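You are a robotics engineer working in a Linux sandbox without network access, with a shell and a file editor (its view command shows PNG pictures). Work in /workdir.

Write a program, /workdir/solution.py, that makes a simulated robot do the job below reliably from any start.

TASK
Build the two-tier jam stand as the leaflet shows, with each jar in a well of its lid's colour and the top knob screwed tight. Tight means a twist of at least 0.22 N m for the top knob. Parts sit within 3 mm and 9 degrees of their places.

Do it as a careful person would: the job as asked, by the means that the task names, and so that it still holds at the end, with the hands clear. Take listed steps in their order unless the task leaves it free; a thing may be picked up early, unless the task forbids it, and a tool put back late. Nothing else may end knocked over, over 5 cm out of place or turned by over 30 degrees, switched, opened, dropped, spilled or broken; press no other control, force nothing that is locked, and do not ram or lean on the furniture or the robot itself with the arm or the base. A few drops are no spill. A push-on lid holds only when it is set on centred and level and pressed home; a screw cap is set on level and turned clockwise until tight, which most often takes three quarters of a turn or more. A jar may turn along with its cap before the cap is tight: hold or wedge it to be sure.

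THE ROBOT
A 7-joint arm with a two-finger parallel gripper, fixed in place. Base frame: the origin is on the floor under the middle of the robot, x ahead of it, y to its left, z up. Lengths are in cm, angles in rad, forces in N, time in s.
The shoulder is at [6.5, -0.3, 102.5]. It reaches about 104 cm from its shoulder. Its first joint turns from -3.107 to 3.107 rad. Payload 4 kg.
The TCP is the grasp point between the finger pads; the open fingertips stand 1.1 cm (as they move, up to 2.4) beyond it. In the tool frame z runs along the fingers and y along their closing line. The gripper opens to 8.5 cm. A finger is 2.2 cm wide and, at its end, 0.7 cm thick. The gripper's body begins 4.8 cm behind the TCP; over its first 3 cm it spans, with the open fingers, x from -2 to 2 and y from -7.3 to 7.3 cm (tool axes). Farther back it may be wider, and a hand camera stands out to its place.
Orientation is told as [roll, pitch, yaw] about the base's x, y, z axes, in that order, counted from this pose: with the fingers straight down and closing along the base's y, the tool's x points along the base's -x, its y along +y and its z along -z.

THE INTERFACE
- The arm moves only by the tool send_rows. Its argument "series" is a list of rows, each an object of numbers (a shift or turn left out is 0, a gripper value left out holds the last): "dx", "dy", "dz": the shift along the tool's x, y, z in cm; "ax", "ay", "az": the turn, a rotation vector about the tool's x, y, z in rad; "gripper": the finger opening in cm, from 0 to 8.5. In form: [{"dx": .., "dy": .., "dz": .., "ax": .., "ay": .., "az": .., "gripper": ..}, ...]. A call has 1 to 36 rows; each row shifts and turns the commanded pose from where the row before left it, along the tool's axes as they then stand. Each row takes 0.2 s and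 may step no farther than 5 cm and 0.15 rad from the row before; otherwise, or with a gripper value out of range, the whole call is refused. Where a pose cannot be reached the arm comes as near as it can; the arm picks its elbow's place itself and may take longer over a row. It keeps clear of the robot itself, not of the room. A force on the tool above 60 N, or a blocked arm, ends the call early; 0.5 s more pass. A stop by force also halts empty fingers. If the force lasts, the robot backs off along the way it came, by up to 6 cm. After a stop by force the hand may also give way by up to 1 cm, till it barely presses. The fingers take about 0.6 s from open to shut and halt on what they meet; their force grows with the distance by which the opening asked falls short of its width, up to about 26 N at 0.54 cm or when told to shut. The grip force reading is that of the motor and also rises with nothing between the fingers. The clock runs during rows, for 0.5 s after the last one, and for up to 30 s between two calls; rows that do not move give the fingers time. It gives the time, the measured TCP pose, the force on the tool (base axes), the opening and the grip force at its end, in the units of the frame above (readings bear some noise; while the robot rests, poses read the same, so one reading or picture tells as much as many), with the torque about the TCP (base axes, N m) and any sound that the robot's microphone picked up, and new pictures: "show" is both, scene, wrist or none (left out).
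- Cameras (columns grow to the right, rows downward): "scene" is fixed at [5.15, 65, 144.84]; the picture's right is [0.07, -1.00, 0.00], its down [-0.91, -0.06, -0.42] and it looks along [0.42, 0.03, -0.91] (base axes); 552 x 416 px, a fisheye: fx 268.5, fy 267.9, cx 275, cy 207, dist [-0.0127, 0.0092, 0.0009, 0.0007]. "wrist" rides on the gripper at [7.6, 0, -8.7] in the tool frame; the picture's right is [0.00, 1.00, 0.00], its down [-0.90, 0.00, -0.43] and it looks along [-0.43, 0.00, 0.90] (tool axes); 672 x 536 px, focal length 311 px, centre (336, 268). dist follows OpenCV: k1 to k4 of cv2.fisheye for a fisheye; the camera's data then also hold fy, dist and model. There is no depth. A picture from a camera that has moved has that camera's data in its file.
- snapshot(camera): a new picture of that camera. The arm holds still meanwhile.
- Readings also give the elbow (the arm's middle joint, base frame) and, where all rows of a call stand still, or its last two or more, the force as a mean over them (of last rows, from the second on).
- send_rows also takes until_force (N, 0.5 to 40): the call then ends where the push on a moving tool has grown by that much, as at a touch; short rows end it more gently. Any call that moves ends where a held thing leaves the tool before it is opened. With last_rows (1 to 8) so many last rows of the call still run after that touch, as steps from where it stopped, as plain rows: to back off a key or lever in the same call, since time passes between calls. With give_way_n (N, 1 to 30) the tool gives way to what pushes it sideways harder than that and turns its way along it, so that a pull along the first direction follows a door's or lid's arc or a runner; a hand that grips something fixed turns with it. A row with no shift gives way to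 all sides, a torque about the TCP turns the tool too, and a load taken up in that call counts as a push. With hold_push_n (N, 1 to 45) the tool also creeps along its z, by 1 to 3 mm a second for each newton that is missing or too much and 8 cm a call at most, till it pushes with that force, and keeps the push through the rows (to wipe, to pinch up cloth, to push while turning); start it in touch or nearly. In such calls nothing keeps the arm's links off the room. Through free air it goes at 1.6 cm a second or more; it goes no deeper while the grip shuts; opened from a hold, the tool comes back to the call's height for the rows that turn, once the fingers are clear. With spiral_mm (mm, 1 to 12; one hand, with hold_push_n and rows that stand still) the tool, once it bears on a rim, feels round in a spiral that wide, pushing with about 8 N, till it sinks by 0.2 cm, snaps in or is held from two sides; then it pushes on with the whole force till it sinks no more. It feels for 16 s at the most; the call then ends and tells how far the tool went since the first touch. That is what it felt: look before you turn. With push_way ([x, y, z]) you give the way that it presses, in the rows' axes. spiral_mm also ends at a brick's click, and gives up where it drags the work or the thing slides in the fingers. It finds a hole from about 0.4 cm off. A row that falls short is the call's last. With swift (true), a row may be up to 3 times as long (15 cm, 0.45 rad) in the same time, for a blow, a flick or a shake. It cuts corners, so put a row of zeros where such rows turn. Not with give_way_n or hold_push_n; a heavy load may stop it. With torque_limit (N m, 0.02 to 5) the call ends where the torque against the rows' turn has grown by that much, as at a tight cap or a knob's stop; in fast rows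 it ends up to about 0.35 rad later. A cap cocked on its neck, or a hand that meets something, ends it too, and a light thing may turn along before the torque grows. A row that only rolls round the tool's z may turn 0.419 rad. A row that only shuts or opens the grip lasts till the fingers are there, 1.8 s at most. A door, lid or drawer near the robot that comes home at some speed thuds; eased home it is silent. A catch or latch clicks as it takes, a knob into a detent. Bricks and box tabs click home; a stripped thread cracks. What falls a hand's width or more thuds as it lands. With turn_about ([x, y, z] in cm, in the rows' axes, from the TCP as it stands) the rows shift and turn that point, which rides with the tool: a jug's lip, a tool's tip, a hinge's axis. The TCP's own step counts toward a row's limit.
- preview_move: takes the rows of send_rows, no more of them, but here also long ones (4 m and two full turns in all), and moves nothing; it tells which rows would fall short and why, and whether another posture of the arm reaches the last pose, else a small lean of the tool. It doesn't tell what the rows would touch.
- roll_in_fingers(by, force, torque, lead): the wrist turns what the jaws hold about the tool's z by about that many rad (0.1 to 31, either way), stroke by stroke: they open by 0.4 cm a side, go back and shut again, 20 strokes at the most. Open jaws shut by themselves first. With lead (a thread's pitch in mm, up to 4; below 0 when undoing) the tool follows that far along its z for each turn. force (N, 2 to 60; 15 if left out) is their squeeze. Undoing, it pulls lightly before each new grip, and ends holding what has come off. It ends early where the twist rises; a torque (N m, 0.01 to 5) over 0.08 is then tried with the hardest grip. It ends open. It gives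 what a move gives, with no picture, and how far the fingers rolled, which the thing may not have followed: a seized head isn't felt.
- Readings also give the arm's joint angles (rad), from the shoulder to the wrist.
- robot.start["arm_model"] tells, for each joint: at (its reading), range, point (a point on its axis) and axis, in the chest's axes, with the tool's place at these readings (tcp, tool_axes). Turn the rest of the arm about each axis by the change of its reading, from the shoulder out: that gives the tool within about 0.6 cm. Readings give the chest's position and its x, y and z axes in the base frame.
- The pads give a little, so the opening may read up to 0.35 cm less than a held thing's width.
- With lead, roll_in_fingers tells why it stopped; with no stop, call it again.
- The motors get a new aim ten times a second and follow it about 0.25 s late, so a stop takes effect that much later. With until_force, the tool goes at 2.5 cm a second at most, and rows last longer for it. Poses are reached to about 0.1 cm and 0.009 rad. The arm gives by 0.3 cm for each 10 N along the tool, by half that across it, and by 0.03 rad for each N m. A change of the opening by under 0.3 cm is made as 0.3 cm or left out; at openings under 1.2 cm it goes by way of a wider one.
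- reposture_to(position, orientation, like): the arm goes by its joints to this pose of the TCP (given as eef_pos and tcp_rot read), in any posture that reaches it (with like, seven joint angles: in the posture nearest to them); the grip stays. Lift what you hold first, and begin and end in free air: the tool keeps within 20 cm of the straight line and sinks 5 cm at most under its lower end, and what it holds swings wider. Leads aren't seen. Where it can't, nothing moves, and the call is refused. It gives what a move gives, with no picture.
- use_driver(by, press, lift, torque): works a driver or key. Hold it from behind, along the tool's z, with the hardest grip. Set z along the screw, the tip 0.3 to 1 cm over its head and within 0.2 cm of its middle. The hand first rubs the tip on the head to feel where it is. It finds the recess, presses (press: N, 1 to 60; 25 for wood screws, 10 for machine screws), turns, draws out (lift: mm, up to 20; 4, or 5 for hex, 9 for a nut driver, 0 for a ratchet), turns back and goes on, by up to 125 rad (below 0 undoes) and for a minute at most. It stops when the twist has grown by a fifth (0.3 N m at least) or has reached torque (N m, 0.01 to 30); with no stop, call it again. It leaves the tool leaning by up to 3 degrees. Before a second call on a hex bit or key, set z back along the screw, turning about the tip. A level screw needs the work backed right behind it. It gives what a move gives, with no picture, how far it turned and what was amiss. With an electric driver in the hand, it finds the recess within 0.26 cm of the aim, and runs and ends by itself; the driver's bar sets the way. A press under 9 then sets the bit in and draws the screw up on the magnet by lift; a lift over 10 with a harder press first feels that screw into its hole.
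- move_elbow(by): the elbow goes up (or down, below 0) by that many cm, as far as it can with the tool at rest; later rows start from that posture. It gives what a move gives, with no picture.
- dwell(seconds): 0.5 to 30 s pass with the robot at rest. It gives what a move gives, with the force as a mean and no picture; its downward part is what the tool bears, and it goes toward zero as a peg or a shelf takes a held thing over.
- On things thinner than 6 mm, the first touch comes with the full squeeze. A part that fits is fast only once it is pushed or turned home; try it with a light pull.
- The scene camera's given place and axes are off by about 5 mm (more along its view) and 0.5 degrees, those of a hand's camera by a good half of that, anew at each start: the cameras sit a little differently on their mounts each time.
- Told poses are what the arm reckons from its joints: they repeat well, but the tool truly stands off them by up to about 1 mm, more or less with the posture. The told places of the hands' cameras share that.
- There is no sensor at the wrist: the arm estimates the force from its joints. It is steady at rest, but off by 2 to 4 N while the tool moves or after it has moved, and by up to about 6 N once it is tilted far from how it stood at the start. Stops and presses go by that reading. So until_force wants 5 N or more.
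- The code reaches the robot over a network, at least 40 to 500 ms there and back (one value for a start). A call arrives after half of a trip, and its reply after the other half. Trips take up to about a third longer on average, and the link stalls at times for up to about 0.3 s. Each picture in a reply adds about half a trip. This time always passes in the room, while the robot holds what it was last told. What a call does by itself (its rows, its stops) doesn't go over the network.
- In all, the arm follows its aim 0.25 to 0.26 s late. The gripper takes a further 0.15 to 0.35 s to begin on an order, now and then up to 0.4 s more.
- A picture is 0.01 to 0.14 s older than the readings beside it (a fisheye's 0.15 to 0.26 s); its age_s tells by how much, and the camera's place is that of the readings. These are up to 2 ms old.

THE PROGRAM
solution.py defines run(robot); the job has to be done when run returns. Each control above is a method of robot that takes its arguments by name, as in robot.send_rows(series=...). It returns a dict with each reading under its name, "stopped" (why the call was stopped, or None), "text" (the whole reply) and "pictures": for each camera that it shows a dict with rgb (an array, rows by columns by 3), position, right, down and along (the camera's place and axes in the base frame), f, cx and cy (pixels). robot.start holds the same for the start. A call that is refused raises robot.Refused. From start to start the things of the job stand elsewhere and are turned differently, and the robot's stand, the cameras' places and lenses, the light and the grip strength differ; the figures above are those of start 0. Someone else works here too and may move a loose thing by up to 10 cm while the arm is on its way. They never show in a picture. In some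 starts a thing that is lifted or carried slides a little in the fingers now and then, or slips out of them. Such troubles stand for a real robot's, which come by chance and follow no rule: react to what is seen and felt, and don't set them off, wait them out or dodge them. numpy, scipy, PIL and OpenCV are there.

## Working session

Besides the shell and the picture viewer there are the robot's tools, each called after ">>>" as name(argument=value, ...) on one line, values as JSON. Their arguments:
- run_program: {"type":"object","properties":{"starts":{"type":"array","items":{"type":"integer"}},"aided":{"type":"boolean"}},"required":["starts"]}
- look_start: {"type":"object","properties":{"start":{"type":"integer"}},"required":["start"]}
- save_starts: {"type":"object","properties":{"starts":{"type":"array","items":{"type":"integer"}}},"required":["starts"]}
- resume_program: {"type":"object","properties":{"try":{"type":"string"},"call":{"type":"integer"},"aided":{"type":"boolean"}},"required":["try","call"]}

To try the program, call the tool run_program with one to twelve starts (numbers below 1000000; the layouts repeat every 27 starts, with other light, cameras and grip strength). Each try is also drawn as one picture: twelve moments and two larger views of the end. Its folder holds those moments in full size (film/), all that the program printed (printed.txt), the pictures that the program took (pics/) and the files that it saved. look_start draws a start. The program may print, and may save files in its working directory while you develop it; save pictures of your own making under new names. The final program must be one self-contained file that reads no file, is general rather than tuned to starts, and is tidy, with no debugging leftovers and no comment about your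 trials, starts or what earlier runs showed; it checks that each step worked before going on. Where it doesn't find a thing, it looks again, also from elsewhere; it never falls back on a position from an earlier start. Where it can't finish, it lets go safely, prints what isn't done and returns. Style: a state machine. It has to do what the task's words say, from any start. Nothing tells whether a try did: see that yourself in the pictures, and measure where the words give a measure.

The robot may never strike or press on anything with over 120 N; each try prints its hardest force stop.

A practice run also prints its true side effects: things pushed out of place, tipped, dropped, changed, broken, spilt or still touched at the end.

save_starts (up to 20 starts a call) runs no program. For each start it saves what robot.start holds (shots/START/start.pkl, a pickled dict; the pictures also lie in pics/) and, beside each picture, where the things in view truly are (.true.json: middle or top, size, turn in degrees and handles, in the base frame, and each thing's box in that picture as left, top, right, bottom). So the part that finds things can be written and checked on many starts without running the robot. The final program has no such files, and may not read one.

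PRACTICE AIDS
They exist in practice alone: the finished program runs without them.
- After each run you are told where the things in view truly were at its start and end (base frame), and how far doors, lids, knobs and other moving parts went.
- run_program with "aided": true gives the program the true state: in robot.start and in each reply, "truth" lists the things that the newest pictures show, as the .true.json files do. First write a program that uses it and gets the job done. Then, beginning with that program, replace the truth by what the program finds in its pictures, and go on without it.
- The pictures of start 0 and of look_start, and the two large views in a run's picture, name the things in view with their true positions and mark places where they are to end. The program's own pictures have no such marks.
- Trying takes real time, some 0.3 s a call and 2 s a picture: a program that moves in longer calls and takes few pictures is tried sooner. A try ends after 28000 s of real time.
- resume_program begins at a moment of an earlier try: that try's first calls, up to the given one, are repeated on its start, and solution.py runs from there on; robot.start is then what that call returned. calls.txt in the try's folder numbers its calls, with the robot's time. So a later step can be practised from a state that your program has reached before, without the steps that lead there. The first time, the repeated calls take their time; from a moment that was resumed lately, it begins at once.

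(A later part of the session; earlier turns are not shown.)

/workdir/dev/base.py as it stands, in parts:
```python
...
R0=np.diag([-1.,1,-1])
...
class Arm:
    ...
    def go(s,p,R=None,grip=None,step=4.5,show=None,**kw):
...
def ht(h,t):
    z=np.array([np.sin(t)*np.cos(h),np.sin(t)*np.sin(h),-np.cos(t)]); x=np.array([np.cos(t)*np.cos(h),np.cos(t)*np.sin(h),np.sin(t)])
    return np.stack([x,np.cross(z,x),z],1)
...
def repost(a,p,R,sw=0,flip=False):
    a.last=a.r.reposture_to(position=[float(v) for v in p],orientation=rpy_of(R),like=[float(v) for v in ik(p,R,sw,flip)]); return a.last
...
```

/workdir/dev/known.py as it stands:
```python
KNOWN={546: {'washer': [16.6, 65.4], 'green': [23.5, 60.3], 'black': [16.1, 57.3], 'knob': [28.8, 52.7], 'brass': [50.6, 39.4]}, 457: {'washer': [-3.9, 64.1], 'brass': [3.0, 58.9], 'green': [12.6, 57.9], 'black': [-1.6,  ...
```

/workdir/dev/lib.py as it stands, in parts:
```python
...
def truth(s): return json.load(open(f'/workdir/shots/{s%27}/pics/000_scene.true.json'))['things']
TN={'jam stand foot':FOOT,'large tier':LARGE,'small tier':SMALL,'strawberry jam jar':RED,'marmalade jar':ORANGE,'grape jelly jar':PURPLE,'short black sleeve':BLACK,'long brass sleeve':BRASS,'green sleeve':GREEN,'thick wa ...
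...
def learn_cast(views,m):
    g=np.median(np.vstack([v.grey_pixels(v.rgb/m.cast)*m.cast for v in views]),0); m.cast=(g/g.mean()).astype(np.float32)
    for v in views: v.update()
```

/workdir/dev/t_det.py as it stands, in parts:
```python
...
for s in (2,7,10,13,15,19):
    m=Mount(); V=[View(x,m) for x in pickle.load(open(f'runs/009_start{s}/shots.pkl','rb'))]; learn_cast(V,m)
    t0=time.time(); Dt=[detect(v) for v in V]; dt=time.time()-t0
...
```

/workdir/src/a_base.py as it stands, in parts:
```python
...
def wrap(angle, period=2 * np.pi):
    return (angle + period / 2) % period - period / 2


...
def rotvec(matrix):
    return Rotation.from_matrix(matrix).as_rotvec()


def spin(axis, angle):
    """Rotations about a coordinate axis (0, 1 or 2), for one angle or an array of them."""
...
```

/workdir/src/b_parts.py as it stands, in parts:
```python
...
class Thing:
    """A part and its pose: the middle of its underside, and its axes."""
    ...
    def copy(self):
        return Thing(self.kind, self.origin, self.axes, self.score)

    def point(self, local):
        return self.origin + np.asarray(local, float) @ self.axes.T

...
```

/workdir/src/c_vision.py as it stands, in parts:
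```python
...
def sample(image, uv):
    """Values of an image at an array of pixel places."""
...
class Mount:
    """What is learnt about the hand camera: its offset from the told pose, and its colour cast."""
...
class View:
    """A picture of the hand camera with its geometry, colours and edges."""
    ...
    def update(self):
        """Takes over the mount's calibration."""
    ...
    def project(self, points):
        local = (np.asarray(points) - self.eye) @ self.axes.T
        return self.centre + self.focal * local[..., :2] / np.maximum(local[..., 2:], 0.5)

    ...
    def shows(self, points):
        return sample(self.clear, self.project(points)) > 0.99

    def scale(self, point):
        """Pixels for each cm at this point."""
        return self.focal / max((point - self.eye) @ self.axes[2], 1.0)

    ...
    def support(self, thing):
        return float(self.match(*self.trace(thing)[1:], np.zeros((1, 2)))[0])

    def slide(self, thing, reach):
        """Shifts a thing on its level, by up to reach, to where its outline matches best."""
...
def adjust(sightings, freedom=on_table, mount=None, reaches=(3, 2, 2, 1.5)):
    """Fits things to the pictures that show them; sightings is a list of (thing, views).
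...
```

```bash
cd /workdir && cat solution.py | tail -60; cat dev/mont.py; python3 -c "
import json
t=json.load(open('shots/0/pics/000_scene.true.json'));print(t.keys());print(t['things'][0]);print(t['things'][1])"; ls start0/pics
```

```text
    q1=np.arctan2(E[1],E[0]); q2=np.arccos(E[2]/LU); A=Rz(q1)@Ry(q2)
    f=A.T@(W-E)/LF; q4=np.arccos(f[2]); q3=-np.arctan2(f[1],f[0]); A=A@Rz(-q3)@Ry(q4)
    M=A.T@R; q6=np.arccos(M[2,2]); q5=-np.arctan2(M[1,2],M[0,2])
    if flip: q6=-q6; q5=wrap(q5+np.pi)
    N=(Rz(-q5)@Ry(q6)).T@M; q7=wrap(np.pi-np.arctan2(N[1,0],N[0,0]))
    return np.array([q1,q2,q3,q4,q5,q6,q7])
def rpy_of(R): return [float(v) for v in Rot.from_matrix(R@R0).as_euler('xyz')]
def brief(r,tag=''):
    print(tag,np.round(r['eef_pos'],1),'q',np.round(r['joint angles'],2),r['stopped'] or '',[l[-60:] for l in r['text'].split('\n') if 'reach' in l] or '')
def repost(a,p,R,sw=0,flip=False):
    a.last=a.r.reposture_to(position=[float(v) for v in p],orientation=rpy_of(R),like=[float(v) for v in ik(p,R,sw,flip)]); return a.last
def proj(p,X):
    c=(np.atleast_2d(X)-np.array(p['position']))@np.array([p['right'],p['down'],p['along']]).T
    if p.get('model')=='fisheye':
        r=np.hypot(c[:,0],c[:,1]); t=np.arctan2(r,c[:,2]); k=p['dist']
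        s=t*(1+k[0]*t**2+k[1]*t**4+k[2]*t**6+k[3]*t**8)/np.maximum(r,1e-9)
    else: s=1/c[:,2]
    return np.stack([p['cx']+p['f']*c[:,0]*s,p['cy']+p.get('fy',p['f'])*c[:,1]*s],1)
CAMR=np.array([[0,1.,0],[-0.9032,0,-0.4294],[-0.4294,0,0.9032]])
def view(target,dist,h,t,up=0.):
    """tool pose whose camera has the target at dist, `up` rad above the picture's middle"""
    R=ht(h,t); d=R@(np.cos(up)*CAMR[2]-np.sin(up)*CAMR[1])
    return np.array(target)-d*dist-R@CAMP,R
def azim(p): return np.arctan2(p[1],p[0]-6)
def snap(a,p,R,joint=True,**k):
    if joint: repost(a,p,R,**k)
    else: a.go(p,R)
    a.last=a.r.send_rows(series=[{}],show='wrist'); return a.last
KNOWN={546: {'washer': [16.6, 65.4], 'green': [23.5, 60.3], 'black': [16.1, 57.3], 'knob': [28.8, 52.7], 'brass': [50.6, 39.4]}, 457: {'washer': [-3.9, 64.1], 'brass': [3.0, 58.9], 'green': [12.6, 57.9], 'black': [-1.6, 52.3], 'knob': [33.5, 49.7]}, 475: {'washer': [11.8, 43.5], 'brass': [17.8, 33.6], 'green': [26.1, 28.5], 'black': [40.8, 32.5], 'knob': [45.7, 28.9]}, 286: {'washer': [6.1, 66.4], 'green': [12.6, 79.1], 'black': [8.5, 58], 'knob': [17.5, 54.7], 'brass': [38.5, 43]}}
def tip(w): return 2.4-5.7+np.sqrt(5.7**2-(w/2-.65)**2)
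def run(robot):
    a=Arm(robot); shots=[]
    e=robot.start['eef_pos']; K=KNOWN[min(KNOWN,key=lambda k:abs(k-e[0]*10-e[1]))]
    T=robot.start['truth']; T=T['things'] if isinstance(T,dict) else T
    def shot(tag):
        a.last=robot.send_rows(series=[{}],show='wrist'); a.last['tag']=tag; shots.append(a.last)
    def at(xy,z,h,t):
        R=ht(h,t); return np.array([xy[0],xy[1],z])-1.5*R[:,2],R
    def high(xy):
        az=azim(xy); r=min(np.hypot(xy[0]-6,xy[1]),62); return at([6+r*np.cos(az),r*np.sin(az)],108,az,.5)
    p=a.p.copy(); p[2]=111; a.go(p)
    f=[t for t in T if 'foot' in t['name']][0]['centre']; az=azim(f)
    repost(a,*high(f))
    for dh,t,back,z in ((0,.5,0,100),(0,.93,3,99),(0,.93,8,97),(.7,.93,8,97),(-.7,.93,8,97),(.35,.93,8,97)):
        h=az+dh; repost(a,*at([f[0]-back*np.cos(h),f[1]-back*np.sin(h)],z+3,h,t)); a.go(a.last['eef_pos']-np.array([0,0,3])); shot('post')
        a.go(a.last['eef_pos']+np.array([0,0,4]))
    for n,xy in K.items():
        repost(a,*high(xy)); az=azim(xy); t=.5 if np.hypot(xy[0]-6,xy[1])<76 else .65
        a.go(*at(xy,88,az,t),grip=8.5); shot(n)
        a.go(*at(xy,82,az,t)); shot(n)
        if n!='brass' or 1:
            a.go(*at(xy,88,az,t)); a.go(*at(np.array(xy)-2*np.array([np.cos(az),np.sin(az)]),84,az,.93)); shot(n)
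        a.go(*high(xy))
    for t in [t for t in T if 'tier' in t['name']]+[t for t in T if 'jar' in t['name']][:9:4]:
        xy=t['centre']; az=azim(xy); repost(a,*high(xy))
        a.go(*at(np.array(xy[:2])-2*np.array([np.cos(az),np.sin(az)]),99,az,.75)); shot(t['name'])
        if np.hypot(xy[0]-f[0],xy[1]-f[1])>17: a.go(*at(xy,86,az,.75)); shot(t['name'])
        a.go(*high(xy))
    for s in shots: s.pop('truth')
    pickle.dump(shots,open('shots.pkl','wb'))
import pickle,cv2,numpy as np,sys,json
sys.path.insert(0,'dev'); from base import *
rows=[]
for s in (0,15):
    S=pickle.load(open(f'runs/010_start{s}/shots.pkl','rb')); row=[]; T=json.load(open(f'shots/{s}/pics/000_scene.true.json'))['things']
    tt=[t for t in T if 'tier' in t['name']]+[t for t in T if 'jar' in t['name']][:9:4]
    for t in tt[:4]:
        X=[x for x in S if x['tag']==t['name']]; x=min(X,key=lambda x:np.linalg.norm(np.array(x['eef_pos'])-t['centre']))
        p=x['pictures']['wrist']; u,v=proj(p,np.array(t['centre']))[0]; k=2 if 'tier' in t['name'] else 4
        row.append(cv2.resize(cv2.getRectSubPix(p['rgb'][:,:,::-1].copy(),(480//k,440//k),(u,v-(20 if k==2 else 0))),None,fx=k,fy=k,interpolation=cv2.INTER_CUBIC))
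    rows.append(np.hstack(row))
cv2.imwrite('pics/a.png',np.vstack(rows))
dict_keys(['time_s', 'things'])
{'name': 'jam stand foot', 'centre': [50.6, 45.5, 84.3], 'size': [14.4, 14.4, 20.6], 'yaw': -46.0, 'tilt': 0, 'foot_top_z': [74.0, 94.6], 'box': [320, 132, 366, 196]}
{'name': 'large tier', 'centre': [34.6, 66.5, 75.4], 'size': [23.0, 23.0, 2.8], 'yaw': -164.0, 'tilt': 0, 'foot_top_z': [74.0, 76.8], 'box': [234, 183, 314, 258]}
000_scene.json
000_scene.png
000_wrist.json
000_wrist.png
```

View /workdir/start0/pics/000_scene.png

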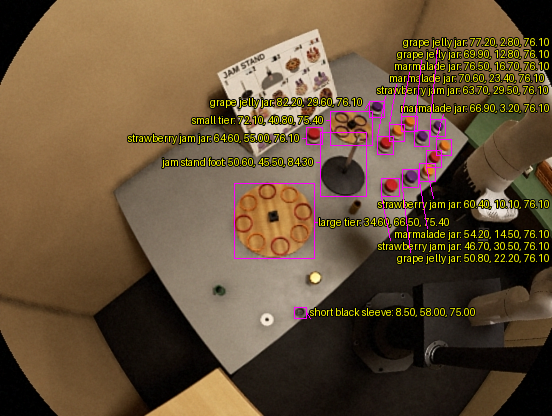

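```bash
cd /workdir && cat > dev/mont2.py <<'E'
exec(open('/workdir/dev/lib.py').read()); exec(open('dev/known.py').read())
KN={0:KNOWN[286]}
rows=[]
for s,key in ((7,None),(15,None)):
    S=pickle.load(open(f'runs/010_start{s}/shots.pkl','rb'))
    st=pickle.load(open(f'shots/{s}/start.pkl','rb')); e=st['eef_pos']; K=KNOWN[min(KNOWN,key=lambda k:abs(k-e[0]*10-e[1]))]
    m=Mount(); row=[]
    for n,kind in (('washer',WASHER),('knob',KNOB),('black',BLACK),('green',GREEN),('brass',BRASS)):
        X=[x for x in S if x['tag']==n]
        v=View(X[2],m); t=Thing(kind,[*K[n],74]); v.slide(t,1.5); u=v.project(t.middle)
        im=cv2.getRectSubPix(((v.rgb/255)**.7*255).astype(np.uint8)[:,:,::-1].copy(),(75,110),tuple(map(float,u)))
        row.append(cv2.resize(im,None,fx=4,fy=4,interpolation=cv2.INTER_CUBIC))
    rows.append(np.hstack(row))
cv2.imwrite('pics/a.png',np.vstack(rows))
E
python3 dev/mont2.py
```

```text
(no output)
```

View /workdir/pics/a.png

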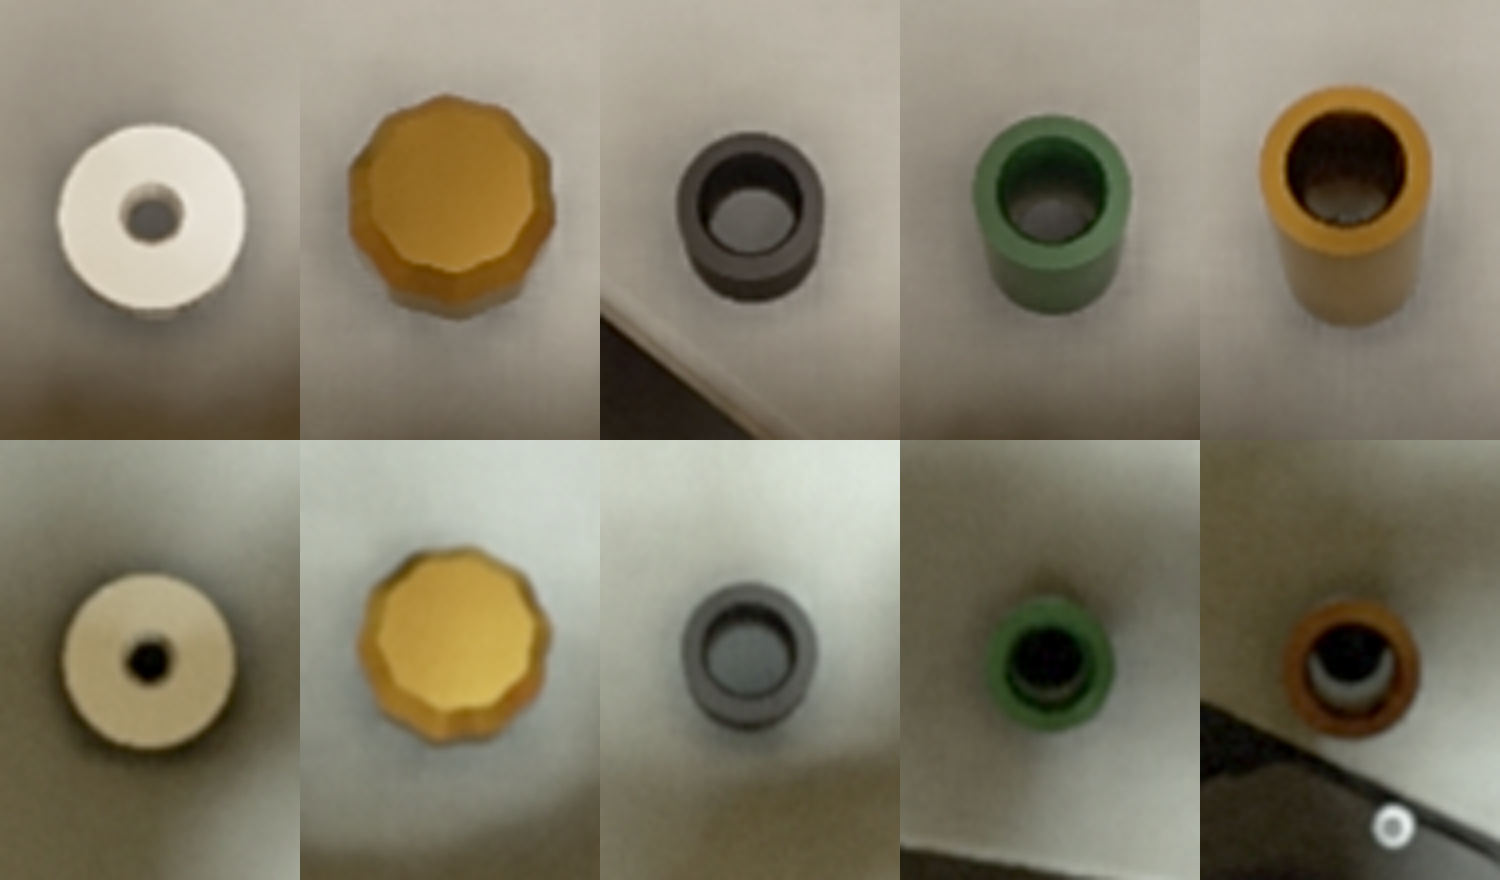

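```bash
cd /workdir && cat > dev/data.py <<'E'
exec(open('/workdir/dev/lib.py').read()); exec(open('/workdir/dev/known.py').read())
def known(s):
    st=pickle.load(open(f'/workdir/shots/{s}/start.pkl','rb')); e=st['eef_pos']; k=min(KNOWN,key=lambda k:abs(k-e[0]*10-e[1]))
    return KNOWN[k] if abs(k-e[0]*10-e[1])<2 else None
NK=dict(washer=WASHER,knob=KNOB,black=BLACK,green=GREEN,brass=BRASS)
def true_things(s):
    T=[Thing(TN[t['name']],[*t['centre'][:2],74],spin(2,np.radians(t['yaw']))) for t in truth(s)]
    K=known(s) or {}
    T+=[Thing(NK[n],[*xy,74]) for n,xy in K.items() if n!='black' or not any(t.kind==BLACK for t in T)]
    return T
def closeups(s):
    m=Mount(); V=[View(x,m) for x in pickle.load(open(f'/workdir/runs/010_start{s}/shots.pkl','rb'))]; learn_cast(V,m)
    T=true_things(s)
    if s==7:
        V=V[4:]; f=[t for t in T if t.kind==FOOT][0]; f.origin[:2]=50,55.8; f.axes=spin(2,np.radians(-115))
    if s==0: T=[t for t in T if t.kind!=KNOB]
    return m,V,T
E
cat > dev/t_fit.py <<'E'
exec(open('/workdir/dev/data.py').read())
ALL={}
for s in (0,7,15):
    m,V,T=closeups(s); T0=[t.copy() for t in T]; sight=[]
    for t in T:
        seen=[];ps=[]
        for v in V:
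            if not v.shows(t.point([[0,0,min(t.height,3)]]))[0] and t.kind!=FOOT: continue
            c=t.copy(); sc=v.slide(c,1.2)
            if sc>.45: seen.append(v); ps.append(c.origin)
        if seen: t.origin=np.median(ps,0); sight.append((t,seen))
    t0=time.time(); adjust(sight,mount=m,reaches=(8,6,4,3,2,2,1.5,1.5)); print(s,'mount',m.offset.round(4),time.time()-t0)
    for t,a in zip(T,T0): 
        sn=[x for x in sight if x[0] is t]
        if sn: print('  ',t.kind,len(sn[0][1]),(t.origin-a.origin)[:2].round(2),round(np.degrees(wrap(t.yaw-a.yaw,np.pi/2)),1),round(np.mean([v.support(t) for v in sn[0][1]]),2))
    ALL[s]=(m,V,sight)
def score(kinds):
    return np.mean([v.support(t) for s in ALL for t,seen in ALL[s][2] if t.kind in kinds for v in seen if v.scale(t.middle)>9])
KD=dict(jar_r=JARS,lid_z=JARS,foot_h=[FOOT],plate=TIERS,hub=TIERS,hole=TIERS,well_in=TIERS,well_out=TIERS,well_top=TIERS,big=[LARGE],little=[SMALL],stud=[FOOT],tipr=[FOOT],black_r=[BLACK],black_b=[BLACK],brass_r=[BRASS],brass_b=[BRASS],green_r=[GREEN],green_b=[GREEN],wash_r=[WASHER],wash_b=[WASHER],knob_r=[KNOB],knob_t=[KNOB],knob_z=[KNOB],knob_n=[KNOB])
for it in range(2):
  for k,kinds in KD.items():
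    d0=D[k]; w=.6 if k in('lid_z','foot_h','plate','well_top','knob_z','knob_n') else .2; xs=d0+np.linspace(-w,w,13); sc=[]
    for x in xs: D[k]=x; sc.append(score(kinds))
    D[k]=round(float(xs[np.argmax(sc)]),3)
    if it: print(k,D[k],np.round(np.array(sc)-max(sc),3)[::2],round(max(sc),3))
  for s in ALL: adjust(ALL[s][2],mount=ALL[s][0],reaches=(2,1.5,1.5))
print(D)
for s in ALL: print(ALL[s][0].offset.round(4))
E
time python3 dev/t_fit.py
```

```text
0 mount [ 0.1214  0.0748  0.0412  0.0034 -0.0023 -0.0028] 3.0511474609375
   foot 11 [-0.05  0.04] 0.0 0.76
   large tier 13 [-0.1   0.08] 0.0 0.68
   small tier 12 [-0.07  0.03] -0.4 0.72
   strawberry jar 4 [-0.07  0.03] 0.0 0.79
   marmalade jar 3 [-0.    0.02] 0.0 0.75
   strawberry jar 7 [-0.08  0.03] 0.0 0.79
   marmalade jar 3 [-0.04  0.06] 0.0 0.72
   strawberry jar 12 [-0.09 -0.02] 0.0 0.76
   marmalade jar 7 [-0.07 -0.05] 0.0 0.7
   strawberry jar 2 [-0.06 -0.03] 0.0 0.77
   marmalade jar 5 [-0.02  0.04] 0.0 0.7
   grape jar 3 [-0.02  0.04] 0.0 0.7
   grape jar 5 [-0.06  0.06] 0.0 0.8
   grape jar 4 [-0.01  0.02] 0.0 0.79
   grape jar 9 [-0.11  0.05] 0.0 0.73
   black sleeve 5 [-0.07  0.01] 0.0 0.71
   washer 9 [-0.19 -0.09] 0.0 0.57
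   green sleeve 11 [-0.11  0.05] 0.0 0.8
   brass sleeve 6 [-0.08  0.02] 0.0 0.72
7 mount [ 0.1578  0.1333 -0.2952  0.0024 -0.003   0.0014] 2.3795204162597656
   foot 10 [-0.02 -0.01] 0.0 0.78
   large tier 14 [ 0.07 -0.04] 0.2 0.72
   small tier 7 [ 0.06 -0.08] 0.4 0.73
   strawberry jar 4 [-0.03 -0.12] 0.0 0.82
   marmalade jar 5 [-0.03 -0.13] 0.0 0.71
   strawberry jar 5 [-0.04 -0.13] 0.0 0.82
   marmalade jar 2 [-0.11 -0.08] 0.0 0.68
   strawberry jar 2 [-0.08 -0.06] 0.0 0.85
   marmalade jar 8 [-0.03 -0.08] 0.0 0.69
   strawberry jar 2 [-0.11 -0.05] 0.0 0.88
   marmalade jar 6 [-0.1  -0.11] 0.0 0.69
   grape jar 4 [ 0.03 -0.05] 0.0 0.67
   grape jar 3 [-0.1  -0.06] 0.0 0.77
   grape jar 8 [-0.   -0.06] 0.0 0.75
   grape jar 4 [-0.08 -0.08] 0.0 0.82
   black sleeve 8 [-0.04 -0.07] 0.0 0.71
   washer 12 [-0.17 -0.01] 0.0 0.56
   green sleeve 10 [-0.03 -0.02] 0.0 0.76
   knob 6 [-0.07 -0.26] 0.0 0.66
   brass sleeve 6 [-0.32  0.07] 0.0 0.72
15 mount [ 0.2311  0.1539 -0.6927  0.0039  0.0036 -0.0038] 2.564467668533325
   foot 15 [0.02 0.05] 0.0 0.78
   large tier 9 [-0.05  0.02] 0.5 0.67
   small tier 12 [0.04 0.09] -0.2 0.71
   strawberry jar 4 [-0.04  0.13] 0.0 0.82
   marmalade jar 7 [-0.05  0.1 ] 0.0 0.67
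   strawberry jar 4 [-0.02  0.06] 0.0 0.78
   marmalade jar 4 [-0.06  0.07] 0.0 0.67
   strawberry jar 4 [0.   0.08] 0.0 0.78
   marmalade jar 6 [-0.07  0.  ] 0.0 0.66
   strawberry jar 1 [0.07 0.13] 0.0 0.64
   marmalade jar 9 [0.01 0.09] 0.0 0.67
   grape jar 7 [-0.04  0.09] 0.0 0.74
   grape jar 4 [-0.05  0.1 ] 0.0 0.79
   grape jar 11 [-0.06  0.07] 0.0 0.77
   grape jar 11 [-0.05  0.06] 0.0 0.77
   black sleeve 14 [-0.    0.03] 0.0 0.7
   washer 9 [ 0.41 -0.22] 0.0 0.58
   brass sleeve 4 [ 0.26 -0.37] 0.0 0.52
   green sleeve 3 [ 0.41 -0.52] 0.0 0.7
   knob 10 [ 1.21 -0.47] 0.0 0.67
jar_r 2.067 [-0.497 -0.265 -0.063  0.    -0.073 -0.314 -0.585] 0.815
lid_z 2.5 [-0.113 -0.08  -0.018  0.    -0.032 -0.084 -0.053] 0.815
foot_h 1.0 [-0.344 -0.268 -0.124  0.    -0.079 -0.3   -0.409] 0.776
plate 0.7 [-0.159 -0.132 -0.06   0.    -0.045 -0.094 -0.077] 0.72
hub 1.233 [-0.049 -0.022 -0.004  0.    -0.011 -0.036 -0.059] 0.72
hole 0.517 [-0.023 -0.012 -0.003  0.    -0.002 -0.012 -0.025] 0.72
well_in 2.25 [-0.112 -0.051 -0.01   0.    -0.02  -0.054 -0.05 ] 0.72
well_out 2.633 [-0.03  -0.036 -0.013  0.    -0.022 -0.078 -0.137] 0.72
well_top 1.3 [-0.075 -0.037 -0.019  0.    -0.069 -0.195 -0.249] 0.72
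big 8.7 [-0.118 -0.075 -0.023  0.    -0.017 -0.063 -0.111] 0.714
little 5.0 [-0.079 -0.044 -0.013  0.    -0.009 -0.036 -0.073] 0.732
stud 0.367 [-0.009 -0.01  -0.009  0.    -0.006 -0.032 -0.053] 0.776
tipr 0.233 [-0.015 -0.011 -0.004  0.    -0.003 -0.012 -0.017] 0.776
black_r 1.233 [-0.282 -0.192 -0.042  0.    -0.047 -0.191 -0.335] 0.742
black_b 0.9 [-0.151 -0.061 -0.014  0.    -0.059 -0.152 -0.105] 0.742
brass_r 1.233 [-0.238 -0.183 -0.052  0.    -0.069 -0.232 -0.344] 0.714
brass_b 0.9 [-0.121 -0.082 -0.021  0.    -0.073 -0.203 -0.188] 0.714
green_r 1.233 [-0.278 -0.205 -0.055  0.    -0.05  -0.227 -0.374] 0.81
green_b 0.867 [-0.21  -0.129 -0.037  0.    -0.03  -0.164 -0.235] 0.81
wash_r 1.633 [-0.569 -0.295 -0.063  0.    -0.066 -0.32  -0.54 ] 0.886
wash_b 0.517 [-0.117 -0.063 -0.022 -0.004  0.    -0.014 -0.075] 0.89
knob_r 1.633 [-0.353 -0.261 -0.09   0.    -0.053 -0.265 -0.478] 0.749
knob_t 1.267 [-0.12  -0.072 -0.017  0.    -0.024 -0.064 -0.073] 0.749
knob_z 3.1 [-0.173 -0.126 -0.059  0.    -0.054 -0.167 -0.233] 0.749
knob_n 1.8 [-0.058 -0.048 -0.02   0.    -0.015 -0.037 -0.043] 0.749
{'jar_r': 2.067, 'lid_z': 2.5, 'foot_h': 1.0, 'plate': 0.7, 'hub': 1.233, 'hole': 0.517, 'well_in': 2.25, 'well_out': 2.633, 'well_top': 1.3, 'big': 8.7, 'little': 5.0, 'post': 0.5, 'shoulder': 17.2, 'stud': 0.367, 'tipr': 0.233, 'black_r': 1.233, 'black_b': 0.9, 'brass_r': 1.233, 'brass_b': 0.9, 'green_r': 1.233, 'green_b': 0.867, 'wash_r': 1.633, 'wash_b': 0.517, 'knob_r': 1.633, 'knob_t': 1.267, 'knob_z': 3.1, 'knob_n': 1.8}
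[ 0.124   0.0747  0.0441  0.0034 -0.0024 -0.0029]
[ 0.1915  0.1458 -0.2915  0.003  -0.0035  0.0013]
[ 0.2383  0.1304 -0.6835  0.0037  0.0033 -0.0036]
real	0m37.741s
user	0m35.659s
sys	0m2.285s
```

```bash
cd /workdir && cat > dev/t_map.py <<'E'
exec(open('/workdir/dev/data.py').read())
out=[]
for s in (2,7,10,13,15,19):
    m=Mount(); V=[View(x,m) for x in pickle.load(open(f'runs/009_start{s}/shots.pkl','rb'))]; learn_cast(V,m)
    x,y=np.meshgrid(np.arange(-25,115,.3),np.arange(110,-60,-.3)); P=np.dstack([x,y,0*x+74])
    acc=np.zeros(P.shape); best=np.zeros(x.shape)
    for v in V:
        uv=v.project(P); w=sample(v.clear,uv)/(1+np.linalg.norm(P-v.eye,axis=2)); c=sample(v.colour,uv)
        acc[w>best]=c[w>best]; best=np.maximum(best,w)
    im=(np.clip(acc/1.6,0,1)**.8*255).astype(np.uint8)[:,:,::-1].copy()
    for r in (40,60,80): cv2.circle(im,(int(31/.3),int(110/.3)),int(r/.3),(0,255,0),1)
    cv2.putText(im,str(s),(10,30),0,1,(0,255,255),2); out.append(im)
cv2.imwrite('pics/a.png',np.vstack([np.hstack(out[:3]),np.hstack(out[3:])]))
E
python3 dev/t_map.py
```

```text
(no output)
```

View /workdir/pics/a.png

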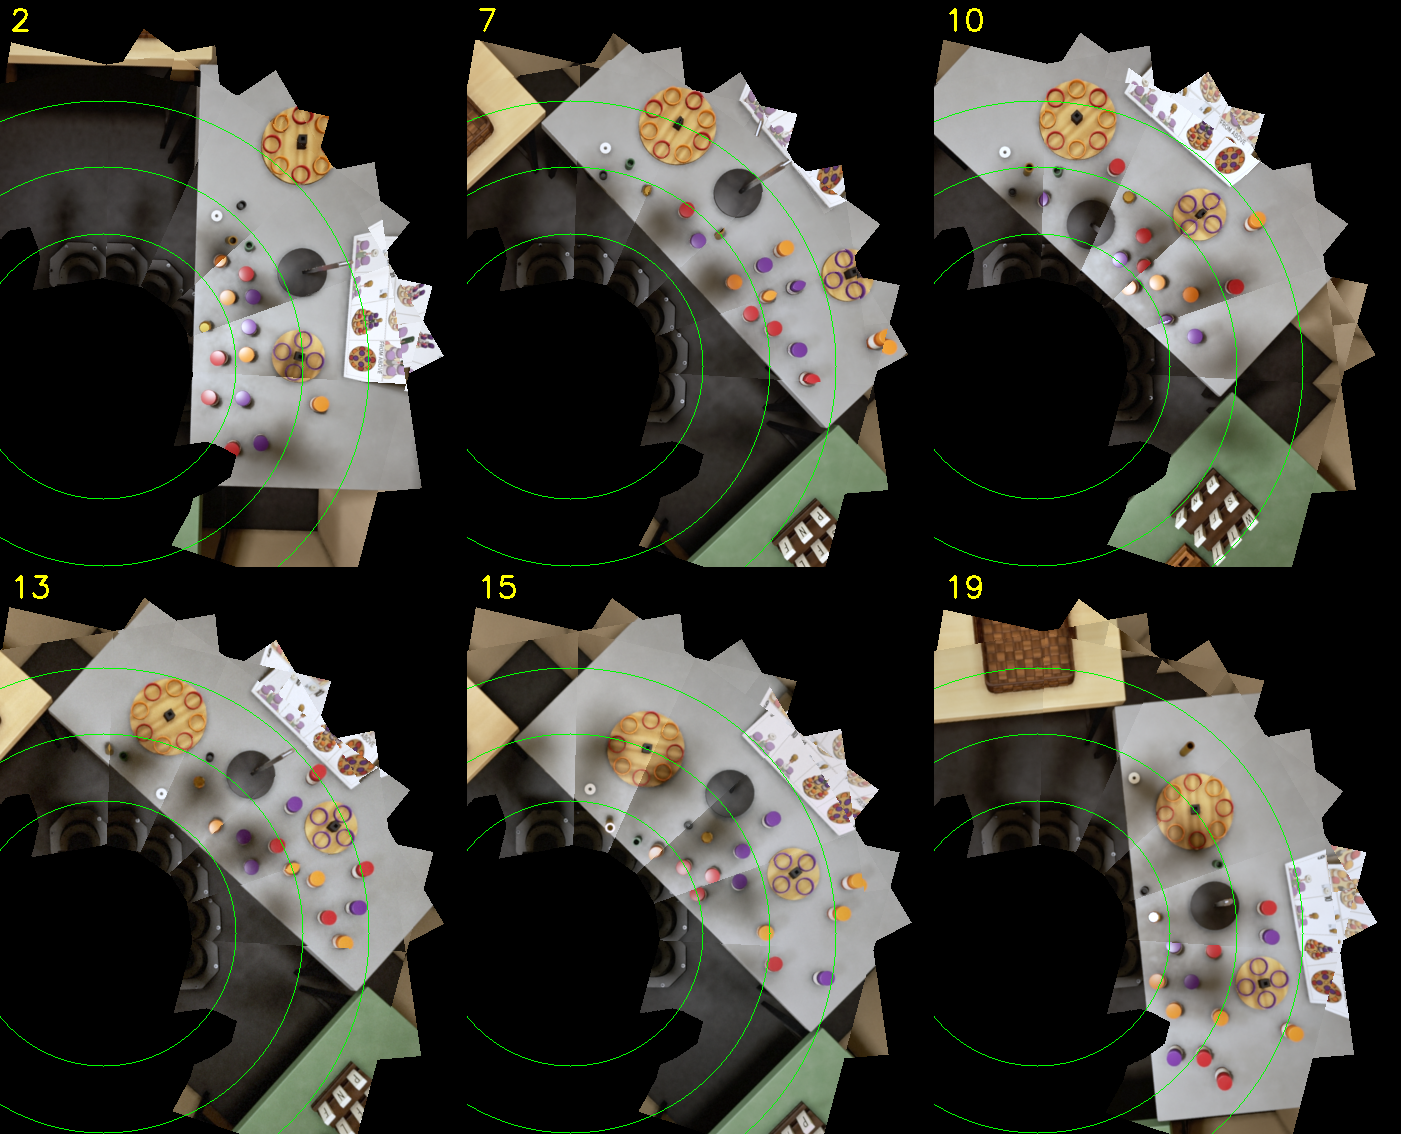

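```bash
cd /workdir && cat dev/base.py > solution.py && cat >> solution.py <<'E'
def run(robot):
    a=Arm(robot); log=[]; rng=np.random.default_rng(int(robot.start['eef_pos'][0]*100))
    p=a.p.copy(); p[2]=111; a.go(p)
    def pose(r,az,z,dh,t):
        return np.array([6+r*np.cos(az),r*np.sin(az),z]),ht(az+dh,t)
    for k in range(5):
        t=[.1,.35,.6,.93,.93][k]; az=rng.uniform(0,1)
        P=pose(rng.uniform(55,62),az,106,rng.uniform(-.5,.5),t)
        try: repost(a,*P,sw=rng.uniform(-.3,.3))
        except Exception as e: print('ref',e); continue
        for j in range(4):
            q0=a.last['joint angles']; p0=a.last['eef_pos']; r0=a.last['tcp_rot']; t0=a.last['time_s']
            P=pose(rng.uniform(48,62),az+rng.uniform(-.4,.4),rng.uniform(104,108),rng.uniform(-1,1),t)
            a.go(*P,step=3)
            log.append(dict(q0=q0,p0=p0,r0=r0,P=P,q1=a.last['joint angles'],p1=a.last['eef_pos'],r1=a.last['tcp_rot'],dt=a.last['time_s']-t0,text=a.last['text'],el=a.last['elbow']))
    pickle.dump(log,open('log.pkl','wb'))
E
cat > src/d_arm.py <<'E'


# ---------------------------------------------------------------- the arm's kinematics

def chain(q):
    """For joint angles: the joints' axes and points, the TCP and the tool's axes."""
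    frame, point, axes, points = np.eye(3), SHOULDER, [], []
    for angle, axis, sign, length in zip(q, (2, 1, 2, 1, 2, 1, 2), (1, 1, -1, 1, -1, 1, -1),
                                         (0, 0, UPPER_ARM, 0, FOREARM, 0, WRIST_TO_TCP)):
        axes.append(sign * frame[:, axis])
        points.append(point)
        frame = frame @ spin(axis, sign * angle)
        point = point + length * frame[:, 2]
    return np.array(axes), np.array(points), point, frame * [-1, -1, 1]
E

```

```text
(no output)
```

>>> run_program(starts=[3,5], aided=true)

```text
start 3: the program ran to its end; ended at 71 s after 26 calls; force stops 0; side effects: none; picture: runs/011_start3/film.png
truly, at the start (base frame, cm): jam stand foot middle [49.3, 49.9, 84.3], turned -48.0 degrees; large tier middle [18.5, 71.4, 75.4], turned -40.0 degrees; small tier middle [57.6, 32.7, 75.4], turned -38.0 degrees; strawberry jam jar middle [74.1, 2.7, 76.1], turned -72.0 degrees; marmalade jar middle [77.8, 22.2, 76.1], turned 160.0 degrees; strawberry jam jar middle [31.4, 39.9, 76.1], turned -113.0 degrees; marmalade jar middle [44.9, 11.4, 76.1], turned -100.0 degrees; strawberry jam jar middle [51.2, 20.2, 76.1], turned 34.0 degrees; marmalade jar middle [37.6, 21.6, 76.1], turned -100.0 degrees; strawberry jam jar middle [65.9, -4.3, 76.1], turned 42.0 degrees; marmalade jar middle [62.0, 13.0, 76.1], turned -103.0 degrees; grape jelly jar middle [13.3, 48.8, 76.1], turned 60.0 degrees; grape jelly jar middle [57.1, 6.9, 76.1], turned -22.0 degrees; grape jelly jar middle [44.9, 24.9, 76.1], turned 78.0 degrees; grape jelly jar middle [41.5, 40.4, 76.1], turned 124.0 degrees; short black sleeve middle [23.2, 48.4, 75.0], turned -23.0 degrees
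truly, at the end (base frame, cm): jam stand foot middle [49.3, 49.9, 84.3], turned -48.0 degrees; large tier middle [18.5, 71.4, 75.4], turned -40.0 degrees; small tier middle [57.6, 32.7, 75.4], turned -38.0 degrees; strawberry jam jar middle [74.1, 2.7, 76.1], turned -72.0 degrees; marmalade jar middle [77.8, 22.2, 76.1], turned 160.0 degrees; strawberry jam jar middle [31.4, 39.9, 76.1], turned -113.0 degrees; marmalade jar middle [44.9, 11.4, 76.1], turned -100.0 degrees; strawberry jam jar middle [51.2, 20.2, 76.1], turned 34.0 degrees; marmalade jar middle [37.6, 21.6, 76.1], turned -100.0 degrees; strawberry jam jar middle [65.9, -4.3, 76.1], turned 42.0 degrees; marmalade jar middle [62.0, 13.0, 76.1], turned -103.0 degrees; grape jelly jar middle [13.3, 48.8, 76.1], turned 60.0 degrees; grape jelly jar middle [57.1, 6.9, 76.1], turned -22.0 degrees; grape jelly jar middle [44.9, 24.9, 76.1], turned 78.0 degrees; grape jelly jar middle [41.5, 40.4, 76.1], turned 124.0 degrees; short black sleeve middle [23.2, 48.4, 75.0], turned -23.0 degrees

start 5: the program ran to its end; ended at 71 s after 26 calls; force stops 0; side effects: none; picture: runs/011_start5/film.png
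truly, at the start (base frame, cm): jam stand foot middle [51.0, 30.5, 84.3], turned -54.0 degrees; large tier middle [38.9, 54.7, 75.4], turned -45.0 degrees; small tier middle [81.8, 16.0, 75.4], turned -46.0 degrees; strawberry jam jar middle [65.3, -8.1, 76.1], turned -60.0 degrees; marmalade jar middle [59.9, -13.9, 76.1], turned 147.0 degrees; strawberry jam jar middle [74.4, -1.3, 76.1], turned 30.0 degrees; marmalade jar middle [45.0, 8.4, 76.1], turned 124.0 degrees; strawberry jam jar middle [30.5, 20.5, 76.1], turned -103.0 degrees; marmalade jar middle [54.6, 12.3, 76.1], turned 64.0 degrees; strawberry jam jar middle [49.1, 0.0, 76.1], turned 31.0 degrees; marmalade jar middle [74.2, 26.5, 76.1], turned 26.0 degrees; grape jelly jar middle [59.6, 19.9, 76.1], turned 89.0 degrees; grape jelly jar middle [85.1, 1.3, 76.1], turned -75.0 degrees; grape jelly jar middle [69.9, -19.8, 76.1], turned 39.0 degrees; grape jelly jar middle [63.8, 37.1, 76.1], turned 104.0 degrees; short black sleeve middle [20.8, 44.4, 75.0], turned 120.0 degrees
truly, at the end (base frame, cm): jam stand foot middle [51.0, 30.5, 84.3], turned -54.0 degrees; large tier middle [38.9, 54.7, 75.4], turned -45.0 degrees; small tier middle [81.8, 16.0, 75.4], turned -46.0 degrees; strawberry jam jar middle [65.3, -8.1, 76.1], turned -60.0 degrees; marmalade jar middle [59.9, -13.9, 76.1], turned 147.0 degrees; strawberry jam jar middle [74.4, -1.3, 76.1], turned 30.0 degrees; marmalade jar middle [45.0, 8.4, 76.1], turned 124.0 degrees; strawberry jam jar middle [30.5, 20.5, 76.1], turned -103.0 degrees; marmalade jar middle [54.6, 12.3, 76.1], turned 64.0 degrees; strawberry jam jar middle [49.1, 0.0, 76.1], turned 31.0 degrees; marmalade jar middle [74.2, 26.5, 76.1], turned 26.0 degrees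; grape jelly jar middle [59.6, 19.9, 76.1], turned 89.0 degrees; grape jelly jar middle [85.1, 1.3, 76.1], turned -75.0 degrees; grape jelly jar middle [69.9, -19.8, 76.1], turned 39.0 degrees; grape jelly jar middle [63.8, 37.1, 76.1], turned 104.0 degrees; short black sleeve middle [20.8, 44.4, 75.0], turned 120.0 degrees
```

```bash
cd /workdir && cat > dev/t_ik.py <<'E'
exec(open('/workdir/dev/lib.py').read())
L=sum([pickle.load(open(f'runs/011_start{s}/log.pkl','rb')) for s in (3,5)],[])
def follow(q,p1,R1,k,ref=None,n=40):
    q=np.array(q,float); _,_,p0,R0=chain(q); rv=rotvec(R0.T@R1); q00=q.copy()
    for i in range(1,n+1):
        p=p0+(p1-p0)*i/n; R=R0@rot(rv*i/n)
        for it in range(2):
            A,P,x,X=chain(q); J=np.vstack([np.cross(A,x-P).T/100,A.T]); e=np.r_[(p-x)/100,rotvec(R@X.T)]
            Ji=J.T@np.linalg.inv(J@J.T+1e-5*np.eye(6)); q=q+Ji@e
    return q
for l in L:
    q0=np.array(l['q0']); q1=np.array(l['q1'])
    A,P,x,X=chain(q1); R1=Rotation.from_euler('xyz',l['r1']).as_matrix()@FINGERS_DOWN
    q=follow(q0,x,X,0)
    print(np.round(np.linalg.norm(x-l['p1']),2),np.round(np.linalg.norm(rotvec(X.T@R1)),3),'short',np.round(np.linalg.norm(l['p1']-l['P'][0]),1),'q1',q1.round(2),'err',np.abs(q-q1).max().round(2),'dq',np.abs(q1-q0).max().round(2),round(l['dt'],1),l['el'][2])
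E
python3 dev/t_ik.py
```

```text
0.2 0.001 short 0.1 q1 [ 0.82  0.67 -0.09  0.88  0.01  1.51  0.44] err 0.01 dq 0.46 1.8 135.62
0.14 0.003 short 0.1 q1 [ 0.43  0.38  0.11  1.37 -0.07  1.3   0.22] err 0.04 dq 0.49 2.8 141.51
0.12 0.002 short 0.2 q1 [ 0.77  0.52 -0.02  1.17  0.02  1.35  0.03] err 0.01 dq 0.34 2.4 138.92
0.14 0.001 short 0.1 q1 [ 0.73  0.35  0.    1.42  0.    1.27 -0.05] err 0.01 dq 0.25 1.4 142.01
0.65 0.004 short 0.1 q1 [ 0.27  0.28 -0.48  1.58 -0.08  1.02  0.63] err 0.01 dq 0.64 1.9 143.01
0.1 0.003 short 0.1 q1 [ 0.74  0.53  0.02  1.16  0.29  1.26 -1.03] err 0.02 dq 1.66 3.3 138.7
0.19 0.002 short 0.1 q1 [ 0.63  0.22 -0.14  1.67  0.22  0.96 -0.56] err 0.02 dq 0.51 1.7 143.6
0.42 0.002 short 0.2 q1 [ 0.64  0.5  -0.36  1.24  0.15  1.08  0.07] err 0.01 dq 0.62 2.1 139.49
0.45 0.002 short 0.0 q1 [ 0.32  0.12 -0.39  1.92  0.02  0.52  0.04] err 0.01 dq 0.35 1.8 144.3
0.21 0.001 short 0.2 q1 [ 1.13  0.37  0.11  1.59  0.49  0.77 -0.98] err 0.28 dq 1.02 2.8 141.68
0.79 0.0 short 0.2 q1 [ 0.2   0.22 -0.61  1.84 -0.    0.53  0.21] err 0.29 dq 1.2 2.0 143.7
0.88 0.002 short 0.1 q1 [-0.12  0.58 -0.72  1.31 -0.06  0.94  0.83] err 0.01 dq 0.62 3.0 138.0
0.27 0.001 short 0.1 q1 [ 0.01  0.35 -0.14  1.86 -1.21  0.74  1.85] err 0.02 dq 0.16 2.3 142.11
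0.12 0.003 short 0.1 q1 [ 0.14  0.3  -0.11  1.86 -1.27  0.39  1.58] err 0.0 dq 0.36 1.4 142.7
1.88 0.001 short 0.2 q1 [ 1.14  0.83  1.65  1.82 -0.82  0.52 -0.02] err 0.05 dq 1.76 3.7 130.39
1.81 0.001 short 0.1 q1 [ 1.39  0.38  1.7   2.19 -0.75  0.12  0.34] err 0.01 dq 0.46 1.7 141.41
0.87 0.001 short 0.1 q1 [ 0.86  0.26  0.71  1.96  1.75 -0.87 -1.3 ] err 1.87 dq 1.27 2.3 142.99
0.92 0.002 short 0.1 q1 [ 0.37  0.51  0.77  1.62  1.83 -1.42 -1.18] err 0.01 dq 0.55 2.2 138.91
0.73 0.001 short 0.1 q1 [ 1.03  0.59  0.53  1.55  0.79  0.86 -1.69] err 1.87 dq 2.28 3.8 137.3
0.76 0.003 short 0.1 q1 [ 0.26  0.57  0.64  1.51  1.86 -1.45 -1.17] err 0.46 dq 2.32 3.7 137.72
0.41 0.002 short 0.2 q1 [-0.26  0.51 -0.26  1.22  0.07  1.34  0.66] err 0.0 dq 0.6 2.1 139.31
0.11 0.001 short 0.1 q1 [ 0.25  0.64 -0.05  0.98  0.08  1.44 -0.5 ] err 0.01 dq 1.16 2.1 136.28
0.1 0.002 short 0.0 q1 [ 0.1   0.7   0.02  0.85  0.04  1.51 -0.55] err 0.01 dq 0.16 1.6 134.79
0.11 0.001 short 0.1 q1 [ 0.06  0.37 -0.06  1.36  0.05  1.32 -0.27] err 0.01 dq 0.5 1.5 141.81
0.28 0.002 short 0.0 q1 [ 1.52  0.43  0.22  1.28  0.21  1.23 -1.  ] err 0.02 dq 1.5 2.3 140.7
0.42 0.003 short 0.2 q1 [ 1.17  0.39  0.31  1.4   0.11  1.11 -0.73] err 0.01 dq 0.35 2.4 141.4
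0.22 0.001 short 0.1 q1 [ 0.84  0.39 -0.08  1.36 -0.13  1.08  0.52] err 0.02 dq 1.25 2.5 141.49
0.19 0.001 short 0.1 q1 [ 0.72  0.5  -0.09  1.26 -0.21  1.13  0.77] err 0.03 dq 0.25 1.4 139.5
1.43 0.001 short 0.1 q1 [-0.61  0.59 -1.17  1.54  0.1   0.93  0.86] err 0.01 dq 0.9 1.9 137.8
0.08 0.003 short 0.1 q1 [ 0.93  0.36  0.05  1.6   0.57  0.84 -1.16] err 0.4 dq 2.01 3.2 141.91
0.16 0.002 short 0.1 q1 [ 0.92  0.57  0.15  1.24  0.51  1.13 -1.32] err 0.01 dq 0.36 1.3 137.79
0.16 0.002 short 0.1 q1 [ 0.8   0.26 -0.04  1.75  0.5   0.65 -0.84] err 0.01 dq 0.51 1.9 143.21
1.22 0.001 short 0.1 q1 [-0.02  0.1  -1.    2.17  1.66  0.24 -1.72] err 0.0 dq 0.53 1.9 144.4
0.93 0.001 short 0.1 q1 [-0.21  0.3  -0.77  2.05  1.69  0.53 -1.85] err 0.01 dq 0.29 2.9 142.81
1.01 0.001 short 0.3 q1 [-0.04  0.38 -0.91  1.92  2.32 -0.27 -1.78] err 0.03 dq 0.8 3.5 141.71
0.09 0.0 short 0.2 q1 [ 0.74  0.49  0.03  1.53  1.03  1.08 -1.78] err 2.03 dq 1.35 5.5 139.61
1.22 0.001 short 0.1 q1 [ 1.3   0.36  1.05  2.03  1.    0.33 -1.62] err 0.0 dq 0.49 1.2 141.71
1.07 0.001 short 0.1 q1 [ 0.28  0.41  0.92  1.93  1.8  -1.31 -1.04] err 0.15 dq 1.65 2.6 140.91
1.28 0.003 short 0.1 q1 [ 1.48  0.4   1.18  1.99  0.75  0.47 -1.51] err 0.3 dq 1.78 2.8 140.89
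1.22 0.001 short 0.1 q1 [ 0.81  0.44  1.05  1.96  1.67 -1.22 -1.1 ] err 0.03 dq 1.69 3.2 140.4
```

```bash
cd /workdir && cat > dev/mont3.py <<'E'
exec(open('/workdir/dev/data.py').read())
rows=[]
for s,off in ((0,[ 0.124,0.0747,0.0441,0.0034,-0.0024,-0.0029]),(15,[ 0.2383,0.1304,-0.6835,0.0037,0.0033,-0.0036])):
    m,V,T=closeups(s); m.offset=np.array(off); f=[t for t in T if t.kind==FOOT][0]; row=[]
    for v in V[:6]:
        v.update(); u=v.project(f.point([0,0,15.5]))
        im=cv2.getRectSubPix(((v.rgb/255)**.7*255).astype(np.uint8)[:,:,::-1].copy(),(80,160),tuple(map(float,u)))
        row.append(cv2.resize(im,None,fx=3,fy=3,interpolation=cv2.INTER_CUBIC))
    rows.append(np.hstack(row))
cv2.imwrite('pics/a.png',np.vstack(rows))
E
python3 dev/mont3.py
```

```text
(no output)
```

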